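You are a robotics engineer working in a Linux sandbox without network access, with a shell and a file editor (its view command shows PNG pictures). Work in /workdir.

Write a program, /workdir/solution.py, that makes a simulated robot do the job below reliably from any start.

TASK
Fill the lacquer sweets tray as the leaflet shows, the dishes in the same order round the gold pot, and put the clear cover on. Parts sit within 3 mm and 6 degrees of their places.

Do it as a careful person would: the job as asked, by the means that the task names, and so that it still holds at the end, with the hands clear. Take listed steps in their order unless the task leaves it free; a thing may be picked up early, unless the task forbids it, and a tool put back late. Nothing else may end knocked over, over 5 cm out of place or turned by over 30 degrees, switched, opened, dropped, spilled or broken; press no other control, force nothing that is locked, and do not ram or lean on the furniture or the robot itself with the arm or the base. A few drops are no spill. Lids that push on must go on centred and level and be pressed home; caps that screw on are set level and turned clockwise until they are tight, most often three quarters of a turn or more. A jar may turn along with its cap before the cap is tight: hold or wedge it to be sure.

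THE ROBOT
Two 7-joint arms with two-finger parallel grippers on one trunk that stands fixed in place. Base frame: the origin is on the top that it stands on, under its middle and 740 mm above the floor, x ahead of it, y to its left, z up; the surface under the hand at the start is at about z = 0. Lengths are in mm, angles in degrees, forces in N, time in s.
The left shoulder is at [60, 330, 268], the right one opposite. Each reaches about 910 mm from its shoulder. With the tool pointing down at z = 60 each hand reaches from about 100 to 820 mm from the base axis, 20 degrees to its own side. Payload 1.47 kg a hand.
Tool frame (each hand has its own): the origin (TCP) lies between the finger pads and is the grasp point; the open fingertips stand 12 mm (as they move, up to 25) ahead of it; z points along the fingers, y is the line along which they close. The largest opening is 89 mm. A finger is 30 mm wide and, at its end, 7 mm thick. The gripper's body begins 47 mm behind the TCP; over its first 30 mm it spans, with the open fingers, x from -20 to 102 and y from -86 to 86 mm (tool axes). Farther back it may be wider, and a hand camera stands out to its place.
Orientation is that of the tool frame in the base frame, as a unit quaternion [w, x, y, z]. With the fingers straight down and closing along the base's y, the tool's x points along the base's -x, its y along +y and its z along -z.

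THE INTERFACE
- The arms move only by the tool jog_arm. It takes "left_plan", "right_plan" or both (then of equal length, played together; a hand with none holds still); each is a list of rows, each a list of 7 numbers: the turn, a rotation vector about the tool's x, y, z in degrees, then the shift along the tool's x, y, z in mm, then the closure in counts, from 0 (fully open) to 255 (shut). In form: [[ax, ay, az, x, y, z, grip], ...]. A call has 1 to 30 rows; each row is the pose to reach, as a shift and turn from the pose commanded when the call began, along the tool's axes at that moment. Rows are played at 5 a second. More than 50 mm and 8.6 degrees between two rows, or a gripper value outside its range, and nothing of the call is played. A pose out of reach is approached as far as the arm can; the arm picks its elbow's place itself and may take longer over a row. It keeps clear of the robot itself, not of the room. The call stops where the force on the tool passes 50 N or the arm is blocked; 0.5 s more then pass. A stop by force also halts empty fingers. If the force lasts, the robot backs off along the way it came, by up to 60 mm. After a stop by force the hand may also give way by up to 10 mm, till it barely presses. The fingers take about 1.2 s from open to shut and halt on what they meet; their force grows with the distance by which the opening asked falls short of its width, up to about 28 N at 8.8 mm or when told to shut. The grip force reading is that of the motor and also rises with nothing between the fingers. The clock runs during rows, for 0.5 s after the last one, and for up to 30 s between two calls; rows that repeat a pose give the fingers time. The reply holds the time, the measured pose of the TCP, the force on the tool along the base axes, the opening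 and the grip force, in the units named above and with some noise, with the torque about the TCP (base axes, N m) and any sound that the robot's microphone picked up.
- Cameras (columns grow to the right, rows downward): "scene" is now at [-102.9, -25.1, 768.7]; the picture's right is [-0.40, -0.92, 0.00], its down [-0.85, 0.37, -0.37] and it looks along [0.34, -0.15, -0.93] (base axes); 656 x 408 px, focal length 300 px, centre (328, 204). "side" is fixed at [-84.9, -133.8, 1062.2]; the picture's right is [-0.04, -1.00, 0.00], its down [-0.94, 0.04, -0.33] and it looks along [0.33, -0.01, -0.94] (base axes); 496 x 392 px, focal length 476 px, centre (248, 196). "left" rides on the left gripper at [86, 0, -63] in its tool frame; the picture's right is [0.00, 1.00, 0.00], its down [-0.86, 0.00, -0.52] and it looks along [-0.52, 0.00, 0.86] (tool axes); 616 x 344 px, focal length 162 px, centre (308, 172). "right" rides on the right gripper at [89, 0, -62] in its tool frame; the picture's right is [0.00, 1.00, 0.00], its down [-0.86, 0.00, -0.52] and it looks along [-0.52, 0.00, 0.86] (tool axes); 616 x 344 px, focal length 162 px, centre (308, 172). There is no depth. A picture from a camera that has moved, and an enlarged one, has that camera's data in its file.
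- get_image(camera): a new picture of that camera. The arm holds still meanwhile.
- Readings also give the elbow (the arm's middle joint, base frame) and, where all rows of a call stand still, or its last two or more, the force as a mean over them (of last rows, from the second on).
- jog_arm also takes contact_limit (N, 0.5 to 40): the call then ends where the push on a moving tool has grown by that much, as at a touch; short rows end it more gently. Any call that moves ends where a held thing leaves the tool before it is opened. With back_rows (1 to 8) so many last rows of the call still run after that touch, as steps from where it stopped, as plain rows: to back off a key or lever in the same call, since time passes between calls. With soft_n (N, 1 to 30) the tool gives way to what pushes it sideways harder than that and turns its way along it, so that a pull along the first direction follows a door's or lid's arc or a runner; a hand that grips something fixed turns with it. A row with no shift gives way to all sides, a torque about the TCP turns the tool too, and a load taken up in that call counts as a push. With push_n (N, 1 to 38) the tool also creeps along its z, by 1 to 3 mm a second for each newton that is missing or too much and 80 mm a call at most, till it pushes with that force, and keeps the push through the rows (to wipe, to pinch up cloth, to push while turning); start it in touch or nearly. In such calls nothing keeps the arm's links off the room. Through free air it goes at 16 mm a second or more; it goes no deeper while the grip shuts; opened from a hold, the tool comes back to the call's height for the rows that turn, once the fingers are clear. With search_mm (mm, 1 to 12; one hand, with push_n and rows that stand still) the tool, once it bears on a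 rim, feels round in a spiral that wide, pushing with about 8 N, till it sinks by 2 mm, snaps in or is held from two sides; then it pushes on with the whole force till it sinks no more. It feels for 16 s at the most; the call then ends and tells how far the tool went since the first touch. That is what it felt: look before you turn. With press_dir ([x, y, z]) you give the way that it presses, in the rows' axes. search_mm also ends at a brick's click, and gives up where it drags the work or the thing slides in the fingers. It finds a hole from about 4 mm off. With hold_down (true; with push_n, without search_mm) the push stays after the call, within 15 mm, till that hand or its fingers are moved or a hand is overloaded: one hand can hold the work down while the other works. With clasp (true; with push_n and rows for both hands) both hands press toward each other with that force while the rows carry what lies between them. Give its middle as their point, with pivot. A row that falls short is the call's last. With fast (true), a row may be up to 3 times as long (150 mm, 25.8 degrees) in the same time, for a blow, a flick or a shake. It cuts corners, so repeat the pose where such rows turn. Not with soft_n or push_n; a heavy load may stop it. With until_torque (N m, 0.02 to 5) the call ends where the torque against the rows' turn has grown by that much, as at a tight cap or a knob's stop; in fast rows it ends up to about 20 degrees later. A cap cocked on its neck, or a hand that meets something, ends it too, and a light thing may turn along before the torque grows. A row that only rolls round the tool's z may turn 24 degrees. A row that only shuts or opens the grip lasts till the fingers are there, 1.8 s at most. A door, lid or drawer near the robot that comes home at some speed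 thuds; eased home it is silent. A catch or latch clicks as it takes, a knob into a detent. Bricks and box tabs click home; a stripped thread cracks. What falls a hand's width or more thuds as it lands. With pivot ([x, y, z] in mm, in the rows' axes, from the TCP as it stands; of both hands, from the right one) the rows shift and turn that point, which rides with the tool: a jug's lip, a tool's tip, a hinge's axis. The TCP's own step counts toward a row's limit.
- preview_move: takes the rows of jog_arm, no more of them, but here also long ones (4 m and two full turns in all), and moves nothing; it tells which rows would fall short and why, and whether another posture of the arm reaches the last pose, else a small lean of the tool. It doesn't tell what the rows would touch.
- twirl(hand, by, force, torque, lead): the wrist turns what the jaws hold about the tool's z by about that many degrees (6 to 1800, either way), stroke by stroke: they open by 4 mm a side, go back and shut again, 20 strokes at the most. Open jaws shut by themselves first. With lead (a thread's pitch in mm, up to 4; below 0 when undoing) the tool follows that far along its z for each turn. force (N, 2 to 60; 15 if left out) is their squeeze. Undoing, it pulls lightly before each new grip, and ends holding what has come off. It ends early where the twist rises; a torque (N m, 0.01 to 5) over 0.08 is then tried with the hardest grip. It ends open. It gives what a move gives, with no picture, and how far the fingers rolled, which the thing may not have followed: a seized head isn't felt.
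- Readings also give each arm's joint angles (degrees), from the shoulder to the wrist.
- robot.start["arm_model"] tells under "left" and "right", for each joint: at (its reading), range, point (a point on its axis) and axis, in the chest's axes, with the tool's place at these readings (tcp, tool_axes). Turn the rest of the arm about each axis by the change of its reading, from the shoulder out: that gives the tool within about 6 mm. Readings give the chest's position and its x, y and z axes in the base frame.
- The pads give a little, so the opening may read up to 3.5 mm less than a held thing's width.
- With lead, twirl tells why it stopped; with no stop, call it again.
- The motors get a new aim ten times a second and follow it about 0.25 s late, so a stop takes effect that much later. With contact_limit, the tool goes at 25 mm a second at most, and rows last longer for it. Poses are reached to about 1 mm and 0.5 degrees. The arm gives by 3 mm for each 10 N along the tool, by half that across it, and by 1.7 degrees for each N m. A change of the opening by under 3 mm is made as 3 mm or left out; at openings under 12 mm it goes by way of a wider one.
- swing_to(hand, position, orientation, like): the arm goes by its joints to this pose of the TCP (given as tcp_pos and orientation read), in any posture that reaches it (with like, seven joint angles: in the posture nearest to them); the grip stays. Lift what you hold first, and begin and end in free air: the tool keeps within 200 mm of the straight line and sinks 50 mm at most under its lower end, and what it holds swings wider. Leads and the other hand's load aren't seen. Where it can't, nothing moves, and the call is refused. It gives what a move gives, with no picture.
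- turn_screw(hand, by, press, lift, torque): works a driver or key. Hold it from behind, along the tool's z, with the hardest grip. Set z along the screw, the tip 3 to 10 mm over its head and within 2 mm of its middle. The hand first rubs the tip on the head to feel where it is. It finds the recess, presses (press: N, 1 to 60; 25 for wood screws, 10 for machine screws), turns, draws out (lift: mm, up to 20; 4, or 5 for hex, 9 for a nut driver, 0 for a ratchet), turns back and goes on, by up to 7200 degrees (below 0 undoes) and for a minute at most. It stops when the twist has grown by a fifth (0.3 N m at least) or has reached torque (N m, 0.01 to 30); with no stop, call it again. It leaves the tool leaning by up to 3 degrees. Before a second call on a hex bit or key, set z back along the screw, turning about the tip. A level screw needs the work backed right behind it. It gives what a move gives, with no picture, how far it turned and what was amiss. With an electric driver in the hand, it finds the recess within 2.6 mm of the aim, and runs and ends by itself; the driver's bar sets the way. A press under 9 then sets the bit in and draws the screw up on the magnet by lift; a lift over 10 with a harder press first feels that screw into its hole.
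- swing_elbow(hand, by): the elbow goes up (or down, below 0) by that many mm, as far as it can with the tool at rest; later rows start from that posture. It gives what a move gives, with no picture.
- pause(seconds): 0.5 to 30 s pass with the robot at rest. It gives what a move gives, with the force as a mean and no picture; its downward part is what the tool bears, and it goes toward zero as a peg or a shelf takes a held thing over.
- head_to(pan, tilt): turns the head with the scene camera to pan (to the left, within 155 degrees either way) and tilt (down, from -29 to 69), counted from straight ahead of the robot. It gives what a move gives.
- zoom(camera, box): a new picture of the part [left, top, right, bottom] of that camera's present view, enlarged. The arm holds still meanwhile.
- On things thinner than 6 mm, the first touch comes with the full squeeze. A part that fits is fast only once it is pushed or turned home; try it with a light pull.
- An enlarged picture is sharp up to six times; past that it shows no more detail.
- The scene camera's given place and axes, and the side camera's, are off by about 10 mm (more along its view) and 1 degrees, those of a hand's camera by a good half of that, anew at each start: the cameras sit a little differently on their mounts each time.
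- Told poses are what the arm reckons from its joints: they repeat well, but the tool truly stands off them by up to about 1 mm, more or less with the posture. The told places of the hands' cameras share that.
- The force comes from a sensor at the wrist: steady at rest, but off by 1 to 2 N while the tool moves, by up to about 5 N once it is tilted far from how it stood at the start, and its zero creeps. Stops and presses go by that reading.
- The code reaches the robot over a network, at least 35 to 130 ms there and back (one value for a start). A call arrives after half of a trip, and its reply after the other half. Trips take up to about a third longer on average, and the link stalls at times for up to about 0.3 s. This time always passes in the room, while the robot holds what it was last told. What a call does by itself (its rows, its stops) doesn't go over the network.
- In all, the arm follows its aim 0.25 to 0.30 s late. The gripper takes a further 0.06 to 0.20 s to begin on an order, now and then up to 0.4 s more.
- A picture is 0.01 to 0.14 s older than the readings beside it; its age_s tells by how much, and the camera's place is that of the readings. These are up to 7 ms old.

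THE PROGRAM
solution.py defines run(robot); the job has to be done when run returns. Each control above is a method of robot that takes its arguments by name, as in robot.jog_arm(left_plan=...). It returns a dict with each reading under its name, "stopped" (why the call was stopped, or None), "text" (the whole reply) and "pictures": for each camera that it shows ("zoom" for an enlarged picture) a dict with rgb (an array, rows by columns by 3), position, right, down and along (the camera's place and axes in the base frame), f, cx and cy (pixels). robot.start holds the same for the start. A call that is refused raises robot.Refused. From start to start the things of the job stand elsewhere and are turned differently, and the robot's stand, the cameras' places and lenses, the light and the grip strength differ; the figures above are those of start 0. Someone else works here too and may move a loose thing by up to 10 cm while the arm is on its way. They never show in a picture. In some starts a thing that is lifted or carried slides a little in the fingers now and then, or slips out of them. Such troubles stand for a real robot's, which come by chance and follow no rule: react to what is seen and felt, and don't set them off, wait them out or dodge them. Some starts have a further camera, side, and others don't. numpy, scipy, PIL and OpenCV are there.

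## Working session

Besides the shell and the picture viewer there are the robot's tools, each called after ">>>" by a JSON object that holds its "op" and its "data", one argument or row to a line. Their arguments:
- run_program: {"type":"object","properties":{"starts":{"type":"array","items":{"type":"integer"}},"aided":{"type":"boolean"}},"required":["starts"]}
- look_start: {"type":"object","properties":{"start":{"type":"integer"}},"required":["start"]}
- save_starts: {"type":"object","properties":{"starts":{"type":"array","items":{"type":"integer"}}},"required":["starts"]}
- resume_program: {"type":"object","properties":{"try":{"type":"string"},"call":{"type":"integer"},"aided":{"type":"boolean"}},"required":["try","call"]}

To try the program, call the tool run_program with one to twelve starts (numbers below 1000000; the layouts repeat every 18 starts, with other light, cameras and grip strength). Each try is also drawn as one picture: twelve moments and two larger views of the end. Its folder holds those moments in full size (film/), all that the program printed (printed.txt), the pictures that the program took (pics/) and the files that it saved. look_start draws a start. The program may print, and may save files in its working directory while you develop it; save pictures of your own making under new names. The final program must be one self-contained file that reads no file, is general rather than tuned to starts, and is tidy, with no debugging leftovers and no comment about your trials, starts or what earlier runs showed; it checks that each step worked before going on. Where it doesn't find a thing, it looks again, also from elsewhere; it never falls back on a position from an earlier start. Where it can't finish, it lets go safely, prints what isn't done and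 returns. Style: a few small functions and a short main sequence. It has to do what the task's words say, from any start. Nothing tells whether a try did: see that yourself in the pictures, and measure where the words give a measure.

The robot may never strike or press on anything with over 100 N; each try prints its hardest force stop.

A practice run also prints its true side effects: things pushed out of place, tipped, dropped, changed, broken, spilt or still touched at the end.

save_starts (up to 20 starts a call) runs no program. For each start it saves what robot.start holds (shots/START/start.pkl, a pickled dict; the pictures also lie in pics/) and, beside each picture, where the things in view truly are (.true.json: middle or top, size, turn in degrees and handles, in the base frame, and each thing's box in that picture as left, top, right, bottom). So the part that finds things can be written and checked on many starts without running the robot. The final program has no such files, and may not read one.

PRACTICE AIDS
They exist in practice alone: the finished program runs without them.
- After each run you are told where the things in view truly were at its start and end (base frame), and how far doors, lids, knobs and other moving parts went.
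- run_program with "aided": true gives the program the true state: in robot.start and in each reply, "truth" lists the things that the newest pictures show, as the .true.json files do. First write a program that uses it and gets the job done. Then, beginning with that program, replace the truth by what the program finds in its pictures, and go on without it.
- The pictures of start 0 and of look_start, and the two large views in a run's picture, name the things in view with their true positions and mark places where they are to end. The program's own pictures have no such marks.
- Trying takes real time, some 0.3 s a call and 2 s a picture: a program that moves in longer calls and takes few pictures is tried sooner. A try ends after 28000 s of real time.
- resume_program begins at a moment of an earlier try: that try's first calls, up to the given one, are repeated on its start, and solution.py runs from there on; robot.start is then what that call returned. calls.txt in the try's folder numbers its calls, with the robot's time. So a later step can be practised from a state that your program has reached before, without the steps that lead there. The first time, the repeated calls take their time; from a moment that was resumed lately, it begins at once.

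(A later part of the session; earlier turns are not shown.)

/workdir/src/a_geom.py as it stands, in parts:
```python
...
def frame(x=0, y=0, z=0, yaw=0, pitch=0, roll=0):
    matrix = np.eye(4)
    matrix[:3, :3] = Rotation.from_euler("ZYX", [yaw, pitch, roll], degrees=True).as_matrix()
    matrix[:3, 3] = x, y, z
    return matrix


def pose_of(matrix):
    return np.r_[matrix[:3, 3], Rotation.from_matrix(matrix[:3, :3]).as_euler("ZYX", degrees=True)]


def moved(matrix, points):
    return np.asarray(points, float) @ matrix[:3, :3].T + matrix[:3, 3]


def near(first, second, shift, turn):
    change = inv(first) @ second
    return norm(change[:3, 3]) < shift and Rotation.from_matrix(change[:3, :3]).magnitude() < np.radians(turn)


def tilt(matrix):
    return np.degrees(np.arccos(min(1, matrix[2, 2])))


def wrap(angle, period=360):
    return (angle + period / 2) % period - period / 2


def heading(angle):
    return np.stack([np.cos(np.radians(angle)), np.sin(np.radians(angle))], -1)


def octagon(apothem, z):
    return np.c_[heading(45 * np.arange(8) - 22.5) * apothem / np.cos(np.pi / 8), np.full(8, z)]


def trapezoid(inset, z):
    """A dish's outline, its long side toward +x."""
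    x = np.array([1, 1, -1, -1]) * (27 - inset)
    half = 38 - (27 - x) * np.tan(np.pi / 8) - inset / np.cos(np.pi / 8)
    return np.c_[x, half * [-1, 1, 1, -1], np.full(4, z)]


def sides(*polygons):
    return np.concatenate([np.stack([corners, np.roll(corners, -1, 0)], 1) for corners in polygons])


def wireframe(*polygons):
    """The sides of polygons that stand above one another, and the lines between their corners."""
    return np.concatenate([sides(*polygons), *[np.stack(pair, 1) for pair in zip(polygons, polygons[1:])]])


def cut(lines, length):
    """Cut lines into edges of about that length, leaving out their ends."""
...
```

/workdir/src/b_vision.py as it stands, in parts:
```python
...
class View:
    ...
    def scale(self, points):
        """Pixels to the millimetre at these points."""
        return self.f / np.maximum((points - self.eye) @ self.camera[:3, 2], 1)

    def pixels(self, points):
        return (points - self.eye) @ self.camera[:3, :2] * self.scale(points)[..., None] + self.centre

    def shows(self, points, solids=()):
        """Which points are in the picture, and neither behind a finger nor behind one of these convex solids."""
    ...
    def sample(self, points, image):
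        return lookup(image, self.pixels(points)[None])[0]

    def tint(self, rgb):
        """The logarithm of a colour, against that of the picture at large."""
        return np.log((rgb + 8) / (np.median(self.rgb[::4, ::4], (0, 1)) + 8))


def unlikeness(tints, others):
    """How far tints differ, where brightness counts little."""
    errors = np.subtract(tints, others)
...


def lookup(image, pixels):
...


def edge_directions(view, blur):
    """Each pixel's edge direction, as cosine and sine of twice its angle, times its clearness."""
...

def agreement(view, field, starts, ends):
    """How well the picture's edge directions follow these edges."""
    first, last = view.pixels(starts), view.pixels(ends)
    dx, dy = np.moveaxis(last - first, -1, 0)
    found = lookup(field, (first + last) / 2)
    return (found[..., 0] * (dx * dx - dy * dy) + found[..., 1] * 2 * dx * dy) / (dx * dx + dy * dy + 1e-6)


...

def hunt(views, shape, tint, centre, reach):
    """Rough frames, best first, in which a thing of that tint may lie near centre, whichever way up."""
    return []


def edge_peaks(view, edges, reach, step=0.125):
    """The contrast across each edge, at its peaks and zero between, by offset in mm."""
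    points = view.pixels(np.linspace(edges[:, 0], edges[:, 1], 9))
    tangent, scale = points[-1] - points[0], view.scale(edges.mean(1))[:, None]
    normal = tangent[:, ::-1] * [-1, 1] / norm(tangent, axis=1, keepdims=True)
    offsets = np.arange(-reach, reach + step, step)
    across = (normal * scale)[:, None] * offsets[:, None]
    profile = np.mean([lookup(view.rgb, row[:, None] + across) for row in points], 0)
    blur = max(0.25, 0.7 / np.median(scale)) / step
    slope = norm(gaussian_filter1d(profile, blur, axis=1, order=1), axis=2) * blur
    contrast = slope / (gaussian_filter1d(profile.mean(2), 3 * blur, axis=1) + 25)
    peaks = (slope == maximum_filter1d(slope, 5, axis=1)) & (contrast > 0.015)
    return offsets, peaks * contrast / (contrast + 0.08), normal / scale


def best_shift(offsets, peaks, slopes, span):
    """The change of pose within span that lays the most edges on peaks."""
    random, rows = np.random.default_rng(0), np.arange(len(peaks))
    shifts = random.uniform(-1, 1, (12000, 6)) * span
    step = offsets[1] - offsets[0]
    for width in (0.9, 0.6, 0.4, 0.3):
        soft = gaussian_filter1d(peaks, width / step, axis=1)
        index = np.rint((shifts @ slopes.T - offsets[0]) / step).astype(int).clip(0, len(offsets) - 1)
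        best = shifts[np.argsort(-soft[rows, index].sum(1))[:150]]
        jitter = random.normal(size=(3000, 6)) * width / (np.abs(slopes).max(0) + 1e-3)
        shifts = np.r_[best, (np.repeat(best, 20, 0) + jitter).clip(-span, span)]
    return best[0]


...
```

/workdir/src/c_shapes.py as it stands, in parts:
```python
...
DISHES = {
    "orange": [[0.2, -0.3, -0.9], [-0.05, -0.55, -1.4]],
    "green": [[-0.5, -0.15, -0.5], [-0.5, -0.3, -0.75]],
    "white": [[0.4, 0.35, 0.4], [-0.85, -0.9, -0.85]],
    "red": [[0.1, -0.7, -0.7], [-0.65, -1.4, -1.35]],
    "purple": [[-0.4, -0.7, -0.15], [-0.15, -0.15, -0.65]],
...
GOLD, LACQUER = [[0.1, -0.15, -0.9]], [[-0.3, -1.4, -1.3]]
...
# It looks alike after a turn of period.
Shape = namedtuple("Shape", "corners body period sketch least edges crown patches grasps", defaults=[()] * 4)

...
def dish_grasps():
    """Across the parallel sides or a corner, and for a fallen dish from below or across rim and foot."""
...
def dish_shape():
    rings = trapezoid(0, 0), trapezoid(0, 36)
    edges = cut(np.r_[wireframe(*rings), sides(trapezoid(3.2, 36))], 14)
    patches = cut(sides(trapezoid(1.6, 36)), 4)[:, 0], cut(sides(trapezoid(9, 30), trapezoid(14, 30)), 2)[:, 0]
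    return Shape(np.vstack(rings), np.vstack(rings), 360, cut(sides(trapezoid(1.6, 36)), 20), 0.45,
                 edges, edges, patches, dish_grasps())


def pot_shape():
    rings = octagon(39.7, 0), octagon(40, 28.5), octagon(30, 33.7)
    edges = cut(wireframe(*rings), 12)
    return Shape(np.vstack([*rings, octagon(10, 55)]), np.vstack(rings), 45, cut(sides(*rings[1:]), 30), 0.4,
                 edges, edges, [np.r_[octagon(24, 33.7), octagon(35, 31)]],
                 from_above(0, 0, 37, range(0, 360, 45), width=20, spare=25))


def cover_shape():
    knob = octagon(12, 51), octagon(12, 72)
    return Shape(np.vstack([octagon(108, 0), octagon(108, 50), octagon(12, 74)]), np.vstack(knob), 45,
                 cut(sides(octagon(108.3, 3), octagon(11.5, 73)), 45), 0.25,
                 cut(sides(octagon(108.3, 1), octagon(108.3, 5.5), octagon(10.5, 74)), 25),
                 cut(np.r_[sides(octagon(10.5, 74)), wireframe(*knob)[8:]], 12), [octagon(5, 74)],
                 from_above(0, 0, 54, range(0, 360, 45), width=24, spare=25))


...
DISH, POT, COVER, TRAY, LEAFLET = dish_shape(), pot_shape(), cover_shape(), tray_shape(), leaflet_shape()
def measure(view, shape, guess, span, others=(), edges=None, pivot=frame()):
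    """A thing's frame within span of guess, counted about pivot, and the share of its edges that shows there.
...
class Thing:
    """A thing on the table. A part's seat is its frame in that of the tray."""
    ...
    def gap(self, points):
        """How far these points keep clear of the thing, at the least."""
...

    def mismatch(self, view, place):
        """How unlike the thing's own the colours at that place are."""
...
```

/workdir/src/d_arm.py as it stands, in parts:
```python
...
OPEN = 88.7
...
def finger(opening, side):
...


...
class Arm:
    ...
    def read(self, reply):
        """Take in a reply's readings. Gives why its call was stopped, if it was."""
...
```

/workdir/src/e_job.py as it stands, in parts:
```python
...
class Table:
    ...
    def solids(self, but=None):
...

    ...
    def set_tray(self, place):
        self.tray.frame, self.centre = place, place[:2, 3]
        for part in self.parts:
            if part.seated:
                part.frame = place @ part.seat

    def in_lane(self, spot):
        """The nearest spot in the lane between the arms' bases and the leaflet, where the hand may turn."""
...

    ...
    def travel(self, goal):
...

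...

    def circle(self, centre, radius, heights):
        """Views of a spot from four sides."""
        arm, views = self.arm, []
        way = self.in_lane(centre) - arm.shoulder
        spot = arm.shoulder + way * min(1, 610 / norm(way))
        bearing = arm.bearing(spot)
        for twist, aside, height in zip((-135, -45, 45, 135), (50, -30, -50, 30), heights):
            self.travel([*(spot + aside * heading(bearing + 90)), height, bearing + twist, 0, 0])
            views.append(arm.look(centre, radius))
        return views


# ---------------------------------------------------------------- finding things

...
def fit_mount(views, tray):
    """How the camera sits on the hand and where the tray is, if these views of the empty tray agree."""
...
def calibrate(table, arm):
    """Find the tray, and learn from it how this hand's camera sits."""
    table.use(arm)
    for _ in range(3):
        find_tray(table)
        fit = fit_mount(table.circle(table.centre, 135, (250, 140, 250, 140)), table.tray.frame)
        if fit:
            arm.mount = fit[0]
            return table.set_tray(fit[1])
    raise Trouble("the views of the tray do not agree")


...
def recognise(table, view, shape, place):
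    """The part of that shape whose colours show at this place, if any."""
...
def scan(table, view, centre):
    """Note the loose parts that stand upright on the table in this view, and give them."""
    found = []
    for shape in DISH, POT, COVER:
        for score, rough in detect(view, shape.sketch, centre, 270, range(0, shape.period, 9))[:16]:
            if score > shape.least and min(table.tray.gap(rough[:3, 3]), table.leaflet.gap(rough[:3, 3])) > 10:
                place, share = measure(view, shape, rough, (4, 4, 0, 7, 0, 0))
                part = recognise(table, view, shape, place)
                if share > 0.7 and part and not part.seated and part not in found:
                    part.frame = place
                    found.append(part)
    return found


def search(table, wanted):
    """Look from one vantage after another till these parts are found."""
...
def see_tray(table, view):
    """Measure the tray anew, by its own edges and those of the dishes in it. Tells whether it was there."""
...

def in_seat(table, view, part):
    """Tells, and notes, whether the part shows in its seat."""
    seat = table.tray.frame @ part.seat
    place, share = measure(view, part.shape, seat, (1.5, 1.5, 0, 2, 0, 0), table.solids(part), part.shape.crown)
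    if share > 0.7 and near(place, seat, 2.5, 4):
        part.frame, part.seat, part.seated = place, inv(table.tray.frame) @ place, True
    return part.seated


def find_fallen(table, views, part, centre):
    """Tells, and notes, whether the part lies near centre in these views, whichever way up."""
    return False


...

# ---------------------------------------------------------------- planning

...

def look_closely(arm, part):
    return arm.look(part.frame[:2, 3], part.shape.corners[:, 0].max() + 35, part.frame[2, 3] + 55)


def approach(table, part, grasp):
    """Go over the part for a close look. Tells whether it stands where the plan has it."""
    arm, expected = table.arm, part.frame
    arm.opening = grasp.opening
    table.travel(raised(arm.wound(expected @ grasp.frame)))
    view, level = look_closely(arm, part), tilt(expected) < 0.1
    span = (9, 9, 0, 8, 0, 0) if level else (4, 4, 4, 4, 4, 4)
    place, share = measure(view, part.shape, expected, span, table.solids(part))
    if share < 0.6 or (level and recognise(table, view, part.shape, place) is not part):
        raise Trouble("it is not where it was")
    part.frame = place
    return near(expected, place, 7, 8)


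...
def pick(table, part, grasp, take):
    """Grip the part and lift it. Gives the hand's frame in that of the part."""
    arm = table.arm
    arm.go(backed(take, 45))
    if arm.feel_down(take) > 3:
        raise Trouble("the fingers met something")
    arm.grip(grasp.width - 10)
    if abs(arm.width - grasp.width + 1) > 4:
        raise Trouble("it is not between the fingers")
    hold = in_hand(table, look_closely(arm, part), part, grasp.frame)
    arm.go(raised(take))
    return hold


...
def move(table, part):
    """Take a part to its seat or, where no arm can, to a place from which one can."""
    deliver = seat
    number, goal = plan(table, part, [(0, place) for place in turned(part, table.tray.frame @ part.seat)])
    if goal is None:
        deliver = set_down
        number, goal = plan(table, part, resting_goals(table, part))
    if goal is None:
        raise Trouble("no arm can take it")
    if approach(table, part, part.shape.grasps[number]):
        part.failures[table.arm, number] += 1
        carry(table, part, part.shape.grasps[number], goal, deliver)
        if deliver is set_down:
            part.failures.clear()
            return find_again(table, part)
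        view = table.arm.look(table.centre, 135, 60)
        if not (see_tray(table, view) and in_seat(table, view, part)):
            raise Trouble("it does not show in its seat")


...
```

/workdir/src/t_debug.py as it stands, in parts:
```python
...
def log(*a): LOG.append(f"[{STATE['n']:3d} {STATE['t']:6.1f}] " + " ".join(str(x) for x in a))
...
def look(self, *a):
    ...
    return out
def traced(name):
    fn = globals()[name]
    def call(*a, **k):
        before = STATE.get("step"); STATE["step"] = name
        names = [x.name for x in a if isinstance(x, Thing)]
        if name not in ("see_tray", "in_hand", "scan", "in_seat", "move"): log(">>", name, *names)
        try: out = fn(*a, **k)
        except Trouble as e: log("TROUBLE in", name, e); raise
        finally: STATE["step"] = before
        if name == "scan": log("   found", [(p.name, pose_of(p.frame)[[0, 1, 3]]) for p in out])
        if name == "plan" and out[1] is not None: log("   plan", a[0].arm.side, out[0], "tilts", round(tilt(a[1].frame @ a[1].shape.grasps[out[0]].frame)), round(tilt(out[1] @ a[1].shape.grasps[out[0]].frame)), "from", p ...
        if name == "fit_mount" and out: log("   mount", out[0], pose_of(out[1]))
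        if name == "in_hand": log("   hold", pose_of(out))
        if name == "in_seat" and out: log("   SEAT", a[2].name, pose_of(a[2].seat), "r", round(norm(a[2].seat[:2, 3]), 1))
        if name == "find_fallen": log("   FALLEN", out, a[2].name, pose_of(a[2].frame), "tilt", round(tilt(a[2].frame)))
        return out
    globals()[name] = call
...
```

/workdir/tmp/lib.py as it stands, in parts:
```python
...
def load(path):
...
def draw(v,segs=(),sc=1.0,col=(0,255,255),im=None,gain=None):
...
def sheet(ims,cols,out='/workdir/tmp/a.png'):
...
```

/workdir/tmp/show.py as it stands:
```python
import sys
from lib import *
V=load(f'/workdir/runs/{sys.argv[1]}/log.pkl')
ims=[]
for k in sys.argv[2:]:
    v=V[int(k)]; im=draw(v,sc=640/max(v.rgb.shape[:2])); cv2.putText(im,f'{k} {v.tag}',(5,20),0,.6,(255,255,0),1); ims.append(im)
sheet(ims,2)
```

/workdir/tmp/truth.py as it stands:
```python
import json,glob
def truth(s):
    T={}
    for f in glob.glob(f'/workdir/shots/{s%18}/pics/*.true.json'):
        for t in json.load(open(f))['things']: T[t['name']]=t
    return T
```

View /workdir/tmp/a.png

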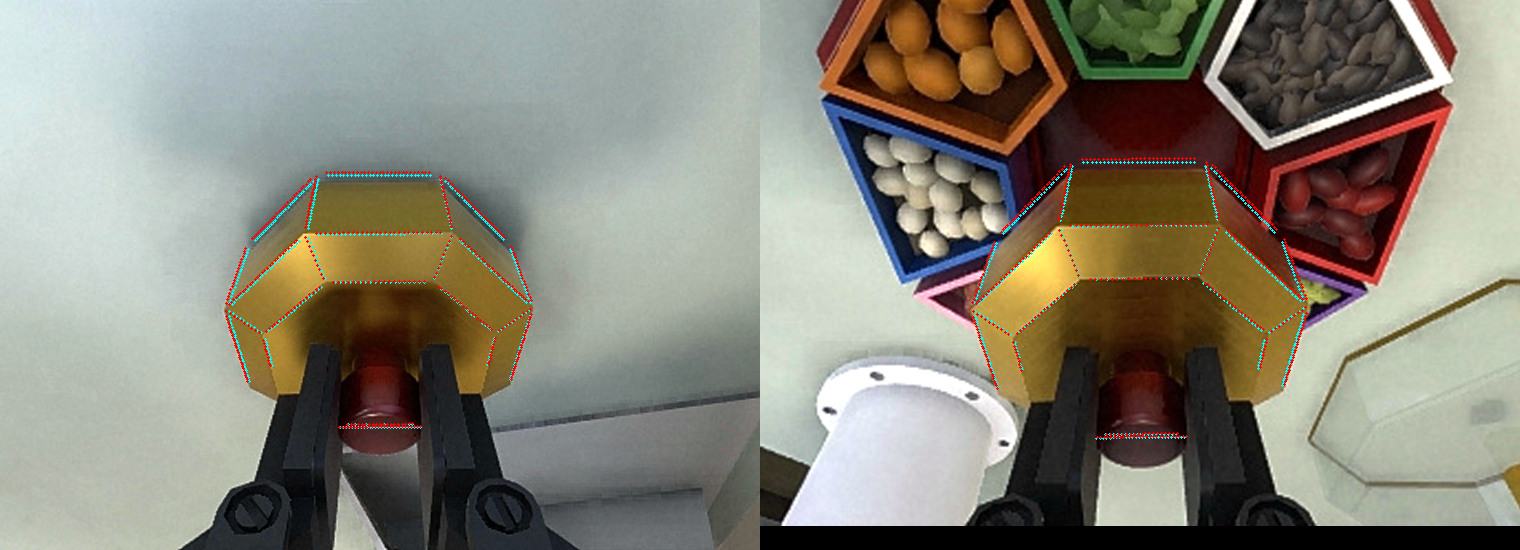

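```bash
cd /workdir && python3 - <<'E'
p='src/b_vision.py'; s=open(p).read()
s=s.replace('''    """The change of pose within span that lays the most edges on peaks."""''','''    """The change of pose within span that lays the most edges on peaks; of two alike, the smaller."""''')
s=s.replace('''        best = shifts[np.argsort(-soft[rows, index].sum(1))[:150]]
''','''        fit = soft[rows, index].sum(1) * (1 - PRIOR * norm(shifts / (span + 1e-4), axis=1))
        best = shifts[np.argsort(-fit)[:150]]
''')
s=s.replace("def best_shift","PRIOR = 0.1\ndef best_shift")
open(p,'w').write(s)
E
cd tmp && cat > ev4.py <<'E'
from lib import *
import lib
class T(Table):
    def __init__(s,v):
        s.tray,s.leaflet=Thing('tray',TRAY,LACQUER),Thing('leaflet',LEAFLET); s.tray.frame=v.tray
        s.parts=[Thing(f"{c} dish",DISH,t,frame(yaw=-45*k)@frame(72,0,6)) for k,(c,t) in enumerate(DISHES.items())]+[Thing("pot",POT,GOLD,frame(z=6)),Thing("cover",COVER,GOLD,frame(z=16))]
        for p,(n,f,seat,sd) in zip(s.parts,v.parts):
            if sd: p.frame,p.seated=f,True
        s.part=[p for p in s.parts if not p.seated][0]
D={s:load(f'/workdir/runs/012_start{s}/log.pkl') for s in (1,3,4)}
rng=np.random.default_rng(0)
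def test(prior,shape):
  lib.PRIOR=prior; errs=[]; errs2=[]
  for s,V in D.items():
    for k,v in enumerate(V):
        if v.tag not in('pick','line_up'): continue
        t=T(v); p=t.part; W={id(DISH):54,id(POT):21,id(COVER):24}[id(p.shape)]
        if p.shape is not shape: continue
        if v.tag=='pick':
            f=[q[1] for q in v.parts if q[0]==p.name][0]; h0=inv(f)@v.hand
            if abs(wrap(pose_of(h0)[3],90))>10 and p.shape is DISH: W=70
        if shape is DISH and k%3: continue
        v.fingers=[moved(v.hand,finger(W+2,sd)) for sd in(1,-1)]
        for j in range(3):
            hold=h0@frame(*(rng.uniform(-1,1,6)*[4,0,4,0,5,0]*(j>0)))
            place,share=measure(v,p.shape,v.hand@inv(hold),(7,1.5,7,2,8,.7),t.solids(p),pivot=hold)
            d=pose_of(inv(v.hand@inv(h0))@place); (errs2 if j else errs).append([norm(d[:2]),abs(d[2]),norm(d[4:])])
  print(prior,len(errs),'still: med',np.median(errs,0),'max',np.max(errs,0),' slid: med',np.median(errs2,0),'90%',np.percentile(errs2,90,0),'max',np.max(errs2,0))
if __name__=='__main__':
  for shape in POT,DISH,COVER:
    for prior in 0,.1,.2: test(prior,shape)
E
time python3 ev4.py
```

```text
0 16 still: med [0.59 1.04 2.52] max [1.69 7.07 5.72]  slid: med [0.72 1.08 2.31] 90% [1.56 6.03 4.8 ] max [1.76 8.79 5.74]
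0.1 16 still: med [0.68 1.03 1.63] max [1.99 6.2  5.58]  slid: med [0.7  0.84 1.69] 90% [1.59 4.14 3.41] max [1.73 6.57 5.54]
0.2 16 still: med [1.06 0.74 0.94] max [1.75 1.8  3.39]  slid: med [1.   0.84 1.92] 90% [1.69 1.9  3.37] max [1.87 2.65 3.69]
0 24 still: med [1.02 0.61 0.63] max [1.58 1.64 1.44]  slid: med [1.12 0.64 0.66] 90% [1.48 1.21 1.18] max [4.42 3.01 4.02]
0.1 24 still: med [0.96 0.61 0.6 ] max [1.58 1.64 2.25]  slid: med [1.   0.62 0.75] 90% [1.43 1.01 1.23] max [1.69 1.71 2.68]
0.2 24 still: med [1.09 0.61 0.59] max [1.58 1.64 1.5 ]  slid: med [1.11 0.62 0.58] 90% [1.45 0.95 1.12] max [1.64 1.69 1.61]
0 6 still: med [0.88 0.46 0.22] max [1.15 0.7  0.4 ]  slid: med [0.87 0.46 0.2 ] 90% [1.13 0.66 0.37] max [1.15 0.71 0.39]
0.1 6 still: med [0.88 0.46 0.22] max [1.15 0.7  0.41]  slid: med [0.87 0.45 0.2 ] 90% [1.13 0.65 0.37] max [1.17 0.7  0.41]
0.2 6 still: med [0.88 0.46 0.22] max [1.15 0.69 0.4 ]  slid: med [0.88 0.45 0.19] 90% [1.13 0.67 0.38] max [1.14 0.71 0.4 ]
real	0m14.670s
user	0m25.733s
sys	0m1.203s
```

```bash
cd /workdir && sed -i '/^PRIOR = 0.1$/d; s/PRIOR \* norm/0.2 * norm/' src/b_vision.py && cd tmp && cat > ev5.py <<'E'
from ev4 import *
D.update({s:load(f'/workdir/runs/012_start{s}/log.pkl') for s in (5,6)})
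for span in (8,8,0,8,0,0),(8,8,8,8,8,8),(6,6,6,6,6,6):
  R={}
  for s,V in D.items():
    for k,v in enumerate(V):
        if v.tag!='check_seat': continue
        t=T(v); p=t.part; W={id(DISH):54,id(POT):21,id(COVER):24}[id(p.shape)]
        v.fingers=[moved(v.hand,finger(W+14,sd)) for sd in(1,-1)]
        st=t.tray.frame@p.seat; row=[]
        for d in (0,0,0),(0,0,-8),(5,0,0),(0,6,0),(0,0,-5,0,10,0),(0,0,0,9):
            g=st@frame(*d); pl,sh=measure(v,p.shape,g,span,t.solids(p),p.shape.crown)
            e=pose_of(inv(g)@pl); row.append([norm(e[:2]),abs(e[2]),abs(e[3]),norm(e[4:]),sh,near(pl,g,2.7,4.5) and sh>.7])
        R.setdefault(W,[]).append(row+[[p.mismatch(v,st)]*6])
  for W,r in R.items():
    r=np.array(r); print(span,W,len(r),'true: max',r[:,0,:4].max(0),'minshare',r[:,0,4].min().round(2),'pass',r[:,:-1,5].mean(0),'colour',r[:,-1,0].max().round(2))
E
time python3 ev5.py
```

```text
(8, 8, 0, 8, 0, 0) 54 29 true: max [3.92 0.   0.54 0.  ] minshare 0.91 pass [0.97 0.62 0.21 0.07 0.31 0.  ] colour 0.38
(8, 8, 0, 8, 0, 0) 21 2 true: max [0.7  0.   0.45 0.  ] minshare 0.79 pass [1. 0. 0. 0. 0. 0.] colour 0.18
(8, 8, 0, 8, 0, 0) 24 2 true: max [0.95 0.   0.58 0.  ] minshare 0.92 pass [1.  0.  0.  0.  0.  0.5] colour 0.22
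(8, 8, 8, 8, 8, 8) 54 29 true: max [4.23 2.4  0.58 5.32] minshare 0.84 pass [0.93 0.   0.07 0.07 0.   0.  ] colour 0.38
(8, 8, 8, 8, 8, 8) 21 2 true: max [0.9  0.7  0.54 0.52] minshare 0.77 pass [1. 0. 0. 0. 0. 0.] colour 0.18
(8, 8, 8, 8, 8, 8) 24 2 true: max [1.69 0.94 1.04 1.15] minshare 0.92 pass [1. 0. 0. 0. 0. 0.] colour 0.22
(6, 6, 6, 6, 6, 6) 54 29 true: max [4.19 2.06 0.69 6.08] minshare 0.81 pass [0.93 0.03 0.24 0.1  0.   0.03] colour 0.38
(6, 6, 6, 6, 6, 6) 21 2 true: max [0.86 0.6  0.55 0.61] minshare 0.77 pass [1. 0. 0. 0. 0. 0.] colour 0.18
(6, 6, 6, 6, 6, 6) 24 2 true: max [1.76 0.88 1.09 1.14] minshare 0.92 pass [1. 0. 0. 0. 0. 0.] colour 0.22
real	0m17.316s
user	0m30.762s
sys	0m1.308s
```

```bash
cd /workdir/tmp && cat > ev6.py <<'E'
from ev4 import *
D.update({s:load(f'/workdir/runs/012_start{s}/log.pkl') for s in (5,6)})
ims=[]
for s,V in D.items():
    for k,v in enumerate(V):
        if v.tag!='check_seat': continue
        t=T(v); p=t.part; W={id(DISH):54,id(POT):21,id(COVER):24}[id(p.shape)]
        v.fingers=[moved(v.hand,finger(W+14,sd)) for sd in(1,-1)]
        g=t.tray.frame@p.seat
        pl,sh=measure(v,p.shape,g,(8,)*6,t.solids(p),p.shape.crown)
        e=pose_of(inv(g)@pl)
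        if not near(pl,g,2.2,3.5):
            print(s,k,p.name,e,sh)
            E=p.shape.crown[v.shows(moved(g,p.shape.crown),[moved(g,p.shape.body),*t.solids(p)]).all(1)]
            sc=3; im=draw(v,moved(g,E),sc=sc); im=draw(v,moved(pl,E),sc=sc,im=im,col=(255,0,0))
            c=((v.pixels(moved(g,[0,0,30]))+.5)*sc).astype(int); ims.append(im[max(0,c[1]-200):c[1]+200,max(0,c[0]-240):c[0]+240])
sheet(ims[:6],3)
E
python3 ev6.py
```

```text
1 46 purple dish [-0.81 -1.48 -0.42 -0.05  2.83 -4.51] 1.0
3 40 purple dish [-0.95  0.99 -1.95  0.38  1.82  2.03] 0.96875
4 33 white dish [-0.16  2.09 -1.01  0.54  0.63  0.9 ] 1.0
5 30 white dish [ 3.81  1.83 -1.11 -0.14  0.09  0.35] 0.9375
6 44 red dish [-0.28 -0.89 -2.4  -0.33  0.28 -1.61] 0.84375
```

View /workdir/tmp/a.png

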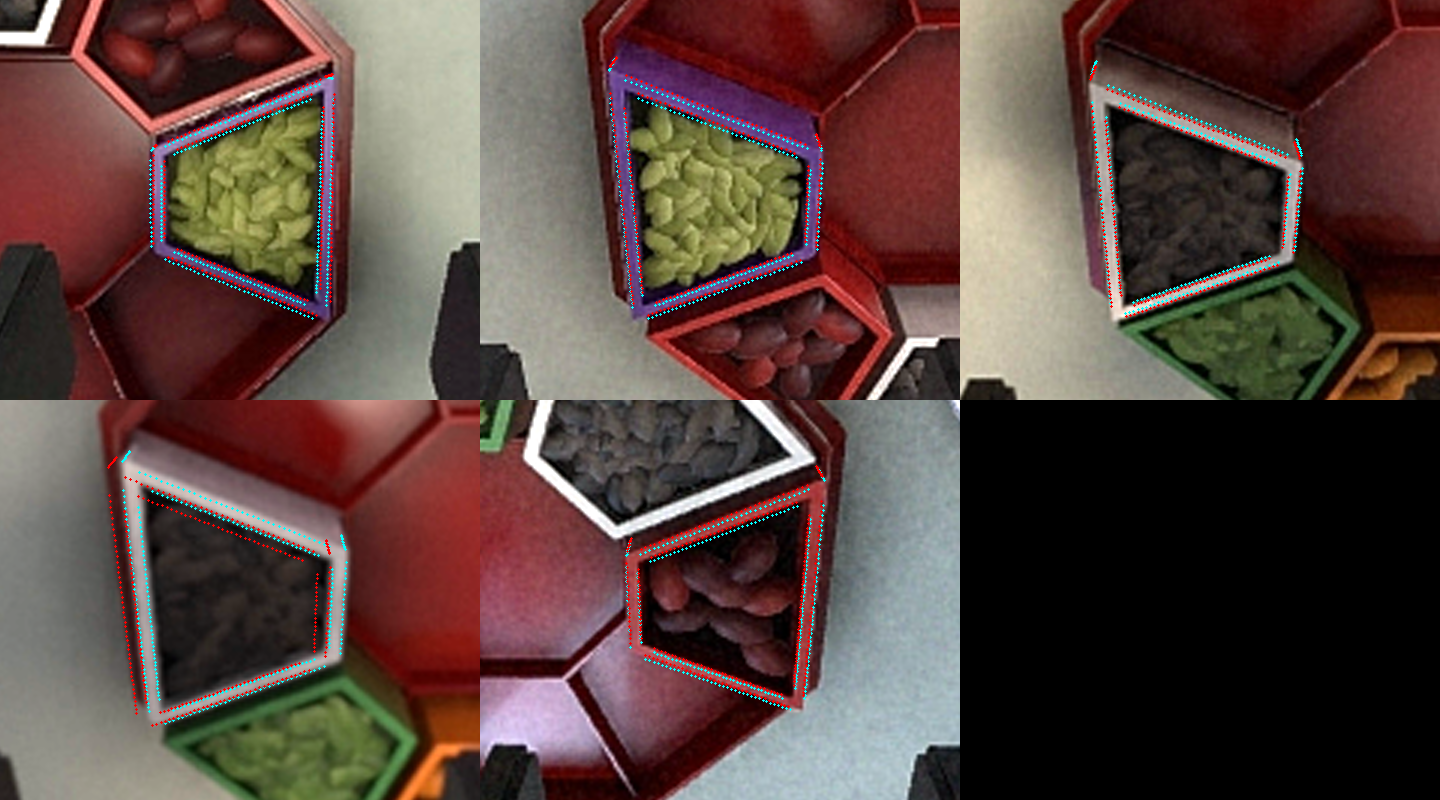

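```bash
cd /workdir && grep -n "" runs/012_start2/log.txt | sed -n '/approach/,+40p' | sed -e 's/ elb \[[^]]*\]//' -e 's/jog_arm //' -e 's/  */ /g' | cut -c1-220 | head -34; sed -n 1,3p runs/012_start2/calls.txt; cat runs/012_start2/printed.txt | head; cd tmp; python3 show.py 012_start2 13 14 15 16
```

```text
80:[ 41 89.3] >> approach orange dish
81:[ 42 95.4] left 22 tcp [249.9, -30.0, 129.7] w 66.0 F [0.1, -0.1, 0.1] J [46, -4, 16, 138, 1, 45, 144] 
82:[ 43 95.4] look 12
83:[ 43 95.4] match approach 30 share 1.0 at [250.1 -30.2 -0. 173.3 -0. -0. ] shift [ 0. -0.1 -0. 0.1 0. -0. ]
84:[ 43 95.4] >> pick orange dish
85:[ 44 96.3] left 1 tcp [250.7, -31.2, 91.4] w 66.0 F [0.0, -0.1, -0.1] J [46, 2, 16, 140, -1, 38, 146] 
86:[ 45 100.1] left 16 tcp [250.3, -29.6, 45.1] w 66.0 F [0.0, -0.3, 0.2] J [52, 8, 10, 142, -3, 30, 148] 
87:[ 46 102.0] left 3 tcp [250.1, -29.7, 45.3] w 53.6 F [0.2, -0.6, 0.6] J [52, 8, 10, 142, -3, 30, 148] 
88:[ 47 102.0] look 13
89:[ 47 102.0] match in_hand 30 share 1.0 at [250.2 -30.9 44.7 83.6 0.3 -0.1] shift [-1.2 -0.3 -0.6 0.3 0.3 -0.2]
90:[ 47 102.0] hold [ 0.3 -1.2 46. -90.3 -0.3 0.2]
91:[ 48 103.8] left 5 tcp [249.4, -30.1, 130.0] w 44.0 F [0.1, -0.1, 0.1] J [51, -4, 11, 139, 1, 45, 145] stopped in row 5 (left hand): the held thing left the tool; the commanded pose is now the measured one
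92:[ 48 103.8] TROUBLE in pick the left arm did not get to its goal: stopped in row 5 (left hand): the held thing left the tool; the commanded pose is now the measured one
93:[ 48 103.8] >> let_go
94:[ 49 105.6] left 3 tcp [249.4, -30.0, 129.9] w 66.0 F [0.0, -0.1, 0.1] J [51, -4, 11, 139, 1, 45, 145] 
95:[ 50 106.4] left 1 tcp [249.4, -30.2, 130.9] w 66.0 F [-0.1, 0.0, 0.1] J [51, -4, 11, 139, 1, 45, 145] 
96:[ 50 106.4] >> search
97:[ 51 108.0] left 3 tcp [249.4, -30.3, 130.9] w 88.8 F [-0.1, -0.1, 0.2] J [51, -4, 11, 139, 1, 45, 145] 
98:[ 52 112.0] left 17 tcp [299.8, 62.8, 330.0] w 88.8 F [0.0, -0.2, 0.0] J [54, -24, -5, 123, -2, 80, 50] 
99:[ 53 112.9] swing_elbow left 0 tcp [299.8, 62.8, 329.8] w 88.8 F [0.0, -0.2, 0.0] J [54, -23, -5, 123, -2, 80, 50] 
100:[ 54 112.9] look 14
101:[ 54 112.9] detect ['DISH'] [(0.89, 276, 100, 36), (0.8, 400, 116, -63), (0.78, 140, -28, 81), (0.69, 388, -184, 90), (0.68, 356, -52, -90), (0.62, 88, -160, 18), (0.62, 340, -196, 135), (0.44, 368, 308, 153), (0.44,
102:[ 54 112.9] detect ['POT'] [(0.42, 140, -20, 36), (0.39, 288, 104, 36), (0.35, 332, -196, 0)]
103:[ 54 112.9] detect ['COVER'] [(0.29, 372, 196, 27), (0.19, 284, 272, 0), (0.18, 360, -48, 27)]
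104:[ 54 112.9] match scan 72 share 0.19 at [370.3 200.1 0. 23.9 0. 0. ] shift [ 0.1 3.9 0. -3.1 0. 0. ]
105:[ 54 112.9] found [('yellow dish', array([139.7, -29.7, 82.6])), ('cover', array([370.3, 200.1, 23.9])), ('red dish', array([276.3, 98.6, 38.7])), ('white dish', array([398.8, 117. , -66.2])), ('purple dish', array([
106:[ 55 115.1] left 3 tcp [299.8, 62.8, 329.8] w 88.8 F [0.1, -0.2, 0.1] J [54, -23, -5, 123, -2, 80, 50] 
107:[ 56 118.7] left 15 tcp [278.6, -207.5, 329.1] w 88.8 F [0.1, -0.2, 0.2] J [62, 22, 8, 72, -3, 86, 69] 
108:[ 57 119.6] swing_elbow left 0 tcp [278.7, -207.3, 329.3] w 88.8 F [0.1, 0.0, 0.4] J [62, 22, 8, 72, -3, 86, 69] 
109:[ 58 119.6] look 15
110:[ 58 119.6] detect ['DISH'] [(0.83, 140, -30, 81), (0.76, 356, -54, -90), (0.67, 336, -306, -135), (0.66, 88, -158, 18), (0.61, 316, -262, 180), (0.59, 380, -326, -90), (0.52, 384, -198, 90), (0.49, 340, -218, 135), 
111:[ 58 119.6] detect ['POT'] [(0.45, 152, -38, 0), (0.38, 100, -158, 18), (0.37, 356, -62, 0)]
112:[ 58 119.6] detect ['COVER'] [(0.38, 388, -274, 0), (0.21, 356, -58, 18), (0.18, 24, -162, 18)]
113:[ 58 119.6] found [('purple dish', array([357.3, -51.2, -92. ])), ('yellow dish', array([139.8, -29.4, 82.7])), ('pink dish', array([ 90. , -159.1, 19.4]))]
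1 1.4 s jog_arm
2 2.2 s jog_arm
3 8.9 s jog_arm
The orange dish: the left arm did not get to its goal: stopped in row 5 (left hand): the held thing left the tool; the commanded pose is now the measured one. Looking for it again.
The orange dish: it is not where it was. Looking for it again.
The orange dish: it is not where it was. Looking for it again.
The orange dish: it is not where it was. Looking for it again.
The orange dish: no arm can take it. Looking for it again.
The orange dish: it is not where it was. Looking for it again.
The orange dish: no arm can take it. Looking for it again.
The orange dish: it is not where it was. Looking for it again.
Not in place: orange dish, green dish, white dish, red dish, purple dish, yellow dish, pink dish, blue dish, pot, cover (not to be seen: orange dish)
sim 403.0 calls 220 cpu 38 relays 0
```

View /workdir/tmp/a.png

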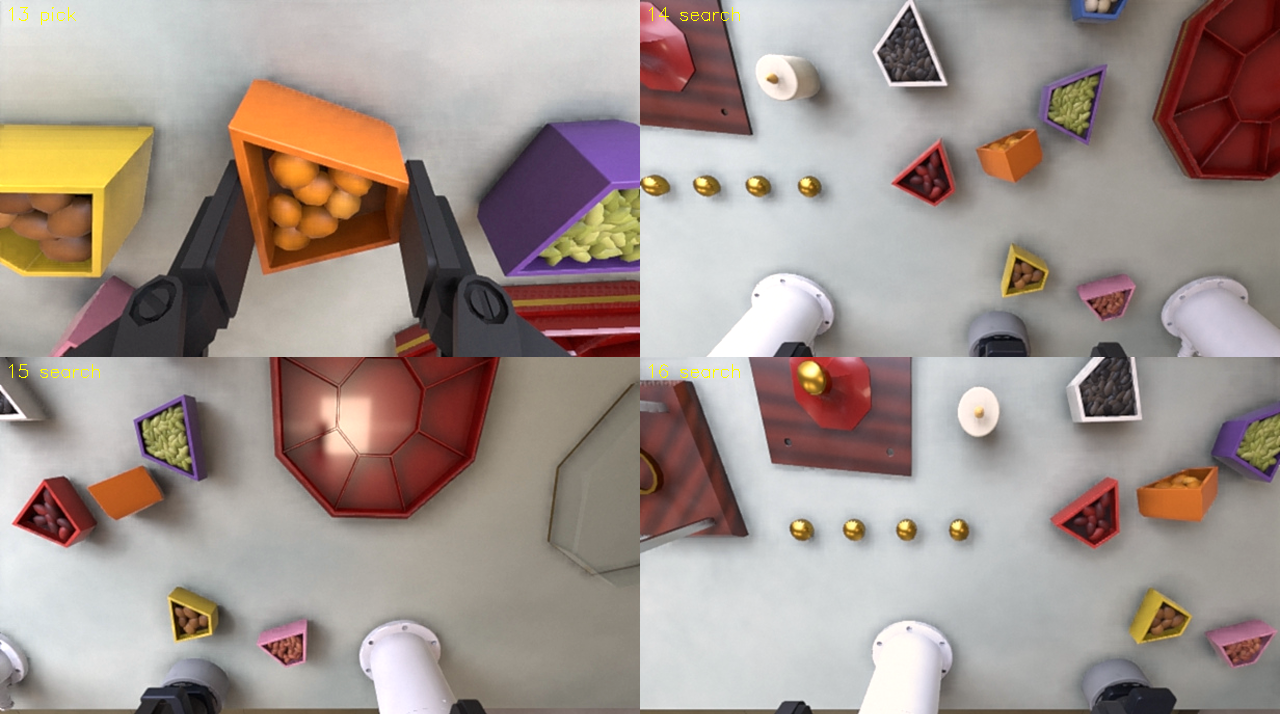

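```bash
cd /workdir && python3 - <<'E'
p='src/b_vision.py'; s=open(p).read()
a=s.index("def hunt("); b=s.index("def edge_peaks")
s=s[:a]+'''def hunt(views, shape, tints, centre, reach):
    """The frame near centre in which a thing best fits all the views, whichever way up, and how well it does."""
    def points(turns, spots, model):
        return (model - middle).astype(np.float32) @ turns.transpose(0, 2, 1) + spots[:, None]

    def rate(turns, spots):
        starts, ends, core = (points(turns, spots, model) for model in (*shape.lines.swapaxes(0, 1), kernel))
        return np.mean([agreement(view, field, starts, ends).mean(1) + 0.25 * lookup(colour, view.pixels(core)).mean(1)
                        for view, field, colour in zip(views, fields, colours)], 0)

    def resting(turns, spots):
        spots[:, 2] -= points(turns, spots, shape.corners)[..., 2].min(1).clip(None, 0)
        return turns, spots

    random, middle = np.random.default_rng(0), shape.body.mean(0)
    kernel = middle + 0.6 * (shape.body[::len(shape.body) // 8] - middle)
    colours = [np.exp(-6 * unlikeness(view.tint(view.rgb)[:, :, None], tints).min(-1) ** 2).astype(np.float32) for view in views]
    count = 30000
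    turns = Rotation.from_euler("ZYZ", random.uniform(0, 1, (count, 3)) ** [1, 2, 1] * [360, 180, 360], degrees=True).as_matrix()
    spots = random.uniform([*centre - reach, -60], [*centre + reach, middle[2] + 50], (count, 3))
    turns, spots = resting(turns, spots)
    for blur, count in (5, 1500), (4, 500), (3, 150), (2, 40), (1, 10):
        fields = [edge_directions(view, blur * view.scale(np.r_[centre, 0])) for view in views]
        best = np.argsort(-rate(turns, spots))[:count]
        turns, spots, broods = turns[best], spots[best], 6000 // count
        for _ in range(8):
            steps = random.normal(size=(count, broods, 6)) * blur * 20 ** random.uniform(-0.5, 0.8, (count, broods, 1))
            steps[:, 0], steps = 0, steps.reshape(-1, 6)
            turns = Rotation.from_rotvec(steps[:, :3], degrees=True).as_matrix() @ turns.repeat(broods, 0)
            turns, spots = resting(turns, spots.repeat(broods, 0) + 0.4 * steps[:, 3:])
            scores = rate(turns, spots)
            best = scores.reshape(count, broods).argmax(1) + broods * np.arange(count)
            turns, spots, scores = turns[best], spots[best], scores[best]
    place = frame(*spots[scores.argmax()])
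    place[:3, :3] = turns[scores.argmax()]
    return place @ frame(*-middle), scores.max()


'''+s[b:]
s=s.replace("steps[:, 0], steps = 0, steps.reshape(-1, 6)","steps[:, 0] = 0\n            steps = steps.reshape(-1, 6)")
open(p,'w').write(s)
p='src/c_shapes.py'; s=open(p).read()
s=s.replace('"corners body period sketch least edges crown patches grasps", defaults=[()] * 4','"corners body period sketch least edges crown patches grasps lines", defaults=[()] * 5')
s=s.replace("edges, edges, patches, dish_grasps())","edges, edges, patches, dish_grasps(), cut(wireframe(*rings), 28))")
s=s.replace("width=20, spare=25))","width=20, spare=25), cut(wireframe(*rings), 40))")
s=s.replace("width=24, spare=25))","width=24, spare=25),\n                 cut(sides(octagon(108.3, 3), octagon(11.5, 73)), 45))")
open(p,'w').write(s)
E
cd tmp && cat > h1.py <<'E'
from lib import *
V=load('/workdir/runs/012_start2/log.pkl')
print([(k,v.hand[:3,3].round().tolist()) for k,v in enumerate(V) if 14<=k<22])
vs=[V[k] for k in (14,15,16,17)]
ims=[]
for name,c in ('orange',(250,-30)),('white',(360,60)),('red',(250,-30)):
    t=time.time(); pl,sc=hunt(vs,DISH,DISHES[name],np.array(c),150); print(name,pose_of(pl),tilt(pl),moved(pl,[0,0,18]),sc,time.time()-t)
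    if name=='orange':
      for v in vs:
        im=draw(v,moved(pl,DISH.edges),sc=3); c=((v.pixels(moved(pl,[0,0,18]))+.5)*3).astype(int); ims.append(im[max(0,c[1]-170):c[1]+170,max(0,c[0]-170):c[0]+170])
sheet(ims,4)
E
python3 h1.py
```

```text
[(14, [300.0, 63.0, 330.0]), (15, [279.0, -207.0, 329.0]), (16, [281.0, 252.0, 330.0]), (17, [305.0, 13.0, 131.0]), (18, [299.0, 63.0, 330.0]), (19, [520.0, 62.0, 329.0]), (20, [277.0, -206.0, 329.0]), (21, [281.0, 252.0, 330.0])]
orange [322.59   8.88  24.85 109.26 -22.73 -89.96] 89.96135433230228 [305.6    2.94  24.86] 0.7682494328565532 2.6527419090270996
white [397.46 122.62   6.68 -65.79  10.8    2.49] 11.078915350832823 [398.13 119.23  24.34] 0.5789435648814574 2.6756279468536377
red [ 276.44   98.87   39.8    39.      4.11 -177.02] 174.92433119638108 [274.85  98.79  21.87] 0.6973408924559791 2.665492057800293
```

View /workdir/tmp/a.png

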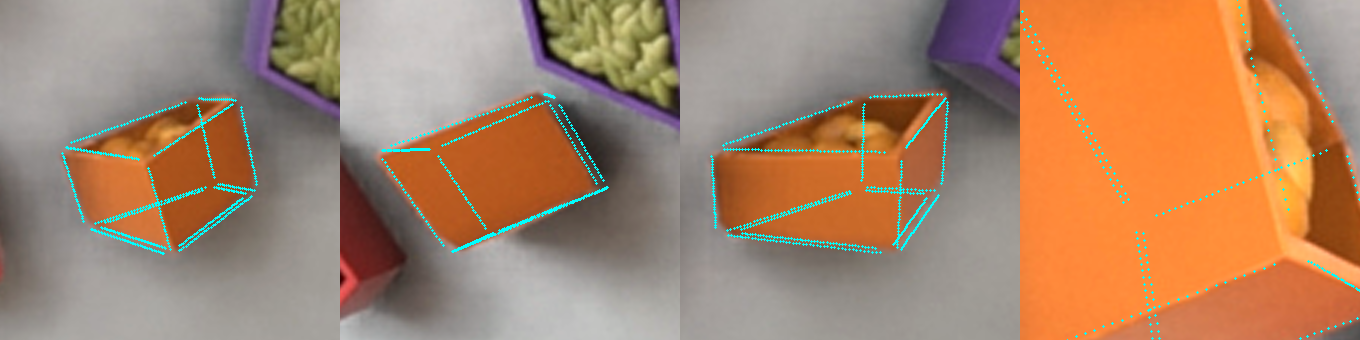

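```bash
cd /workdir && python3 - <<'E'
p='src/b_vision.py'; s=open(p).read()
s=s.replace('''def hunt(views, shape, tints, centre, reach):
    """The frame near centre in which a thing best fits all the views, whichever way up, and how well it does."""''',
'''def hunt(views, shape, tints, centre, taken):
    """The frame near centre in which a thing best fits all the views, whichever way up, and how well it does.

    Random guesses climb uphill on ever sharper pictures; they keep away from the points that are taken.
    """''')
s=s.replace('''        return np.mean([agreement(view, field, starts, ends).mean(1) + 0.25 * lookup(colour, view.pixels(core)).mean(1)
                        for view, field, colour in zip(views, fields, colours)], 0)''',
'''        fits = [agreement(view, field, starts, ends).mean(1) + 0.25 * lookup(colour, view.pixels(core)).mean(1)
                for view, field, colour in zip(views, fields, colours)]
        return np.mean(fits, 0) * (norm(spots[:, None] - taken, axis=2).min(1) > 25)''')
s=s.replace("np.random.default_rng(0), shape.body.mean(0)","np.random.default_rng(), shape.body.mean(0)")
s=s.replace("[*centre - reach, -60], [*centre + reach, middle[2] + 50]","[*centre - 150, -60], [*centre + 150, middle[2] + 50]")
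s=s.replace('''def agreement(''','''def clutter(view, points):
    """How full of edges the picture is at these points."""
    return view.sample(points, norm(edge_directions(view, 0.5), axis=2)).mean()


def agreement(''') if 0 else s
open(p,'w').write(s)

p='src/e_job.py'; s=open(p).read()
a=s.index("    def circle("); b=s.index("# ---------------------------------------------------------------- finding things")
s=s[:a]+'''    def circle(self, centre, heights):
        """Go round a spot, and halt on each of four sides."""
        arm = self.arm
        way = self.in_lane(centre) - arm.shoulder
        spot = arm.shoulder + way * min(1, 610 / norm(way))
        bearing = arm.bearing(spot)
        for twist, aside, height in zip((-135, -45, 45, 135), (50, -30, -50, 30), heights):
            self.travel([*(spot + aside * heading(bearing + 90)), height, bearing + twist, 0, 0])
            yield


'''+s[b:]
s=s.replace('''        fit = fit_mount(table.circle(table.centre, 135, (250, 140, 250, 140)), table.tray.frame)
''','''        views = [arm.look(table.centre, 135) for _ in table.circle(table.centre, (250, 140, 250, 140))]
        fit = fit_mount(views, table.tray.frame)
''')
s=s.replace('''            if score > shape.least and min(''','''            if score > 0.7 * shape.least and min(''')
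s=s.replace("if share > 0.7 and part and not","if (score + share) / 2 > shape.least and part and not")
a=s.index("def in_seat("); b=s.index("# ---------------------------------------------------------------- planning")
s=s[:a]+'''def look_closely(arm, part, place):
    return arm.look(place[:2, 3], part.shape.corners[:, 0].max() + 35, place[2, 3] + 55)


def in_seat(table, part):
    """Whether a close look shows the part in its seat."""
    seat = table.tray.frame @ part.seat
    view = look_closely(table.arm, part, seat)
    place, share = measure(view, part.shape, seat, [8] * 6, table.solids(part), part.shape.crown)
    return share > 0.65 and near(place, seat, 3, 5) and recognise(table, view, part.shape, place) is part


def openness(view, dish):
    """Above zero where this view shows a filling at the top of this dish's frame, or a plain face at its foot."""
    sight = moved(inv(dish), view.eye) - [0, 0, 18]
    face = cut(sides(trapezoid(8, 0), trapezoid(14, 0), trapezoid(20, 0)), 2)[:, 0] + [0, 0, 36 * (sight[2] > 0)]
    return sight[2] / norm(sight) * (view.sample(moved(dish, face), norm(edge_directions(view, 0.5), axis=2)).mean() - 0.1)


def locate(table, views, part, centre):
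    """Tells, and notes, whether the part lies near centre in these views, whichever way up."""
    shape, others = part.shape, table.solids(part)
    place, score = hunt(views, shape, part.tints, centre, [solid.mean(0) for solid in others])
    if score < shape.least:
        return False
    if shape is DISH and sum(openness(view, place) for view in views) < 0:
        place = place @ frame(z=36, roll=180)
    for view in views:
        place = measure(view, shape, place, [3] * 6, others, pivot=frame(z=18))[0]
    if tilt(place) < 7 and place[2, 3] < 5 and table.tray.gap(place[:3, 3]) > 0:
        place = frame(*moved(place, [0, 0, 30])[:2], 0, pose_of(place)[3])
    part.frame = place
    return True


def find_again(table, part):
    """Look for a part round the hand: in its seat, standing or fallen; then all over the table."""
    arm, views, votes = table.arm, [], 0
    centre, arm.opening = arm.pose[:2], OPEN
    for _ in table.circle(centre, [200] * 4):
        views.append(arm.look(centre, 170))
        votes += table.tray.gap(np.r_[centre, 0]) < 80 and in_seat(table, part)
    part.seated = votes > 1
    if not (part.seated or locate(table, views, part, centre)):
        search(table, [part])


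'''+s[b:]
a=s.index("def look_closely(arm, part):"); b=s.index("def approach(")
s=s[:a]+s[b:]
s=s.replace("look_closely(arm, part), tilt","look_closely(arm, part, expected), tilt").replace("look_closely(arm, part), part, grasp","look_closely(arm, part, part.frame), part, grasp")
s=s.replace('''        view = table.arm.look(table.centre, 135, 60)
        if not (see_tray(table, view) and in_seat(table, view, part)):
            raise''','''        part.seated = see_tray(table, table.arm.look(table.centre, 135, 60)) and in_seat(table, part)
        if not part.seated:
            raise''')
s=s.replace('''        if part.seated:
            return
    raise''','''        if part.seated:
            part.frame = table.tray.frame @ part.seat
            return
    raise''')
open(p,'w').write(s)

p='src/c_shapes.py'; s=open(p).read()
s=s.replace("cut(sides(trapezoid(1.6, 36)), 20), 0.45","cut(sides(trapezoid(1.6, 36)), 20), 0.55").replace("cut(sides(*rings[1:]), 30), 0.4,","cut(sides(*rings[1:]), 30), 0.5,").replace("octagon(11.5, 73)), 45), 0.25,","octagon(11.5, 73)), 45), 0.35,")
open(p,'w').write(s)

p='src/t_debug.py'; s=open(p).read()
s=s.replace("find_fallen","locate").replace('''if name == "in_seat" and out: log("   SEAT", a[2].name, pose_of(a[2].seat), "r", round(norm(a[2].seat[:2, 3]), 1))''','''if name == "in_seat": log("   SEAT", a[1].name, out)''')
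s=s.replace('''def traced(name):''','''_hunt = hunt
def hunt(*a):
    out = _hunt(*a); log("   hunt", pose_of(out[0]), "tilt", round(tilt(out[0])), "score", round(out[1], 2), "open", [round(openness(v, out[0]), 2) for v in a[0]]); return out
def traced(name):''')
s=s.replace('("scan", "locate")','("scan",)')
open(p,'w').write(s)
E
sh build.sh t_debug.py
```

```text
1119 ../solution.py
```

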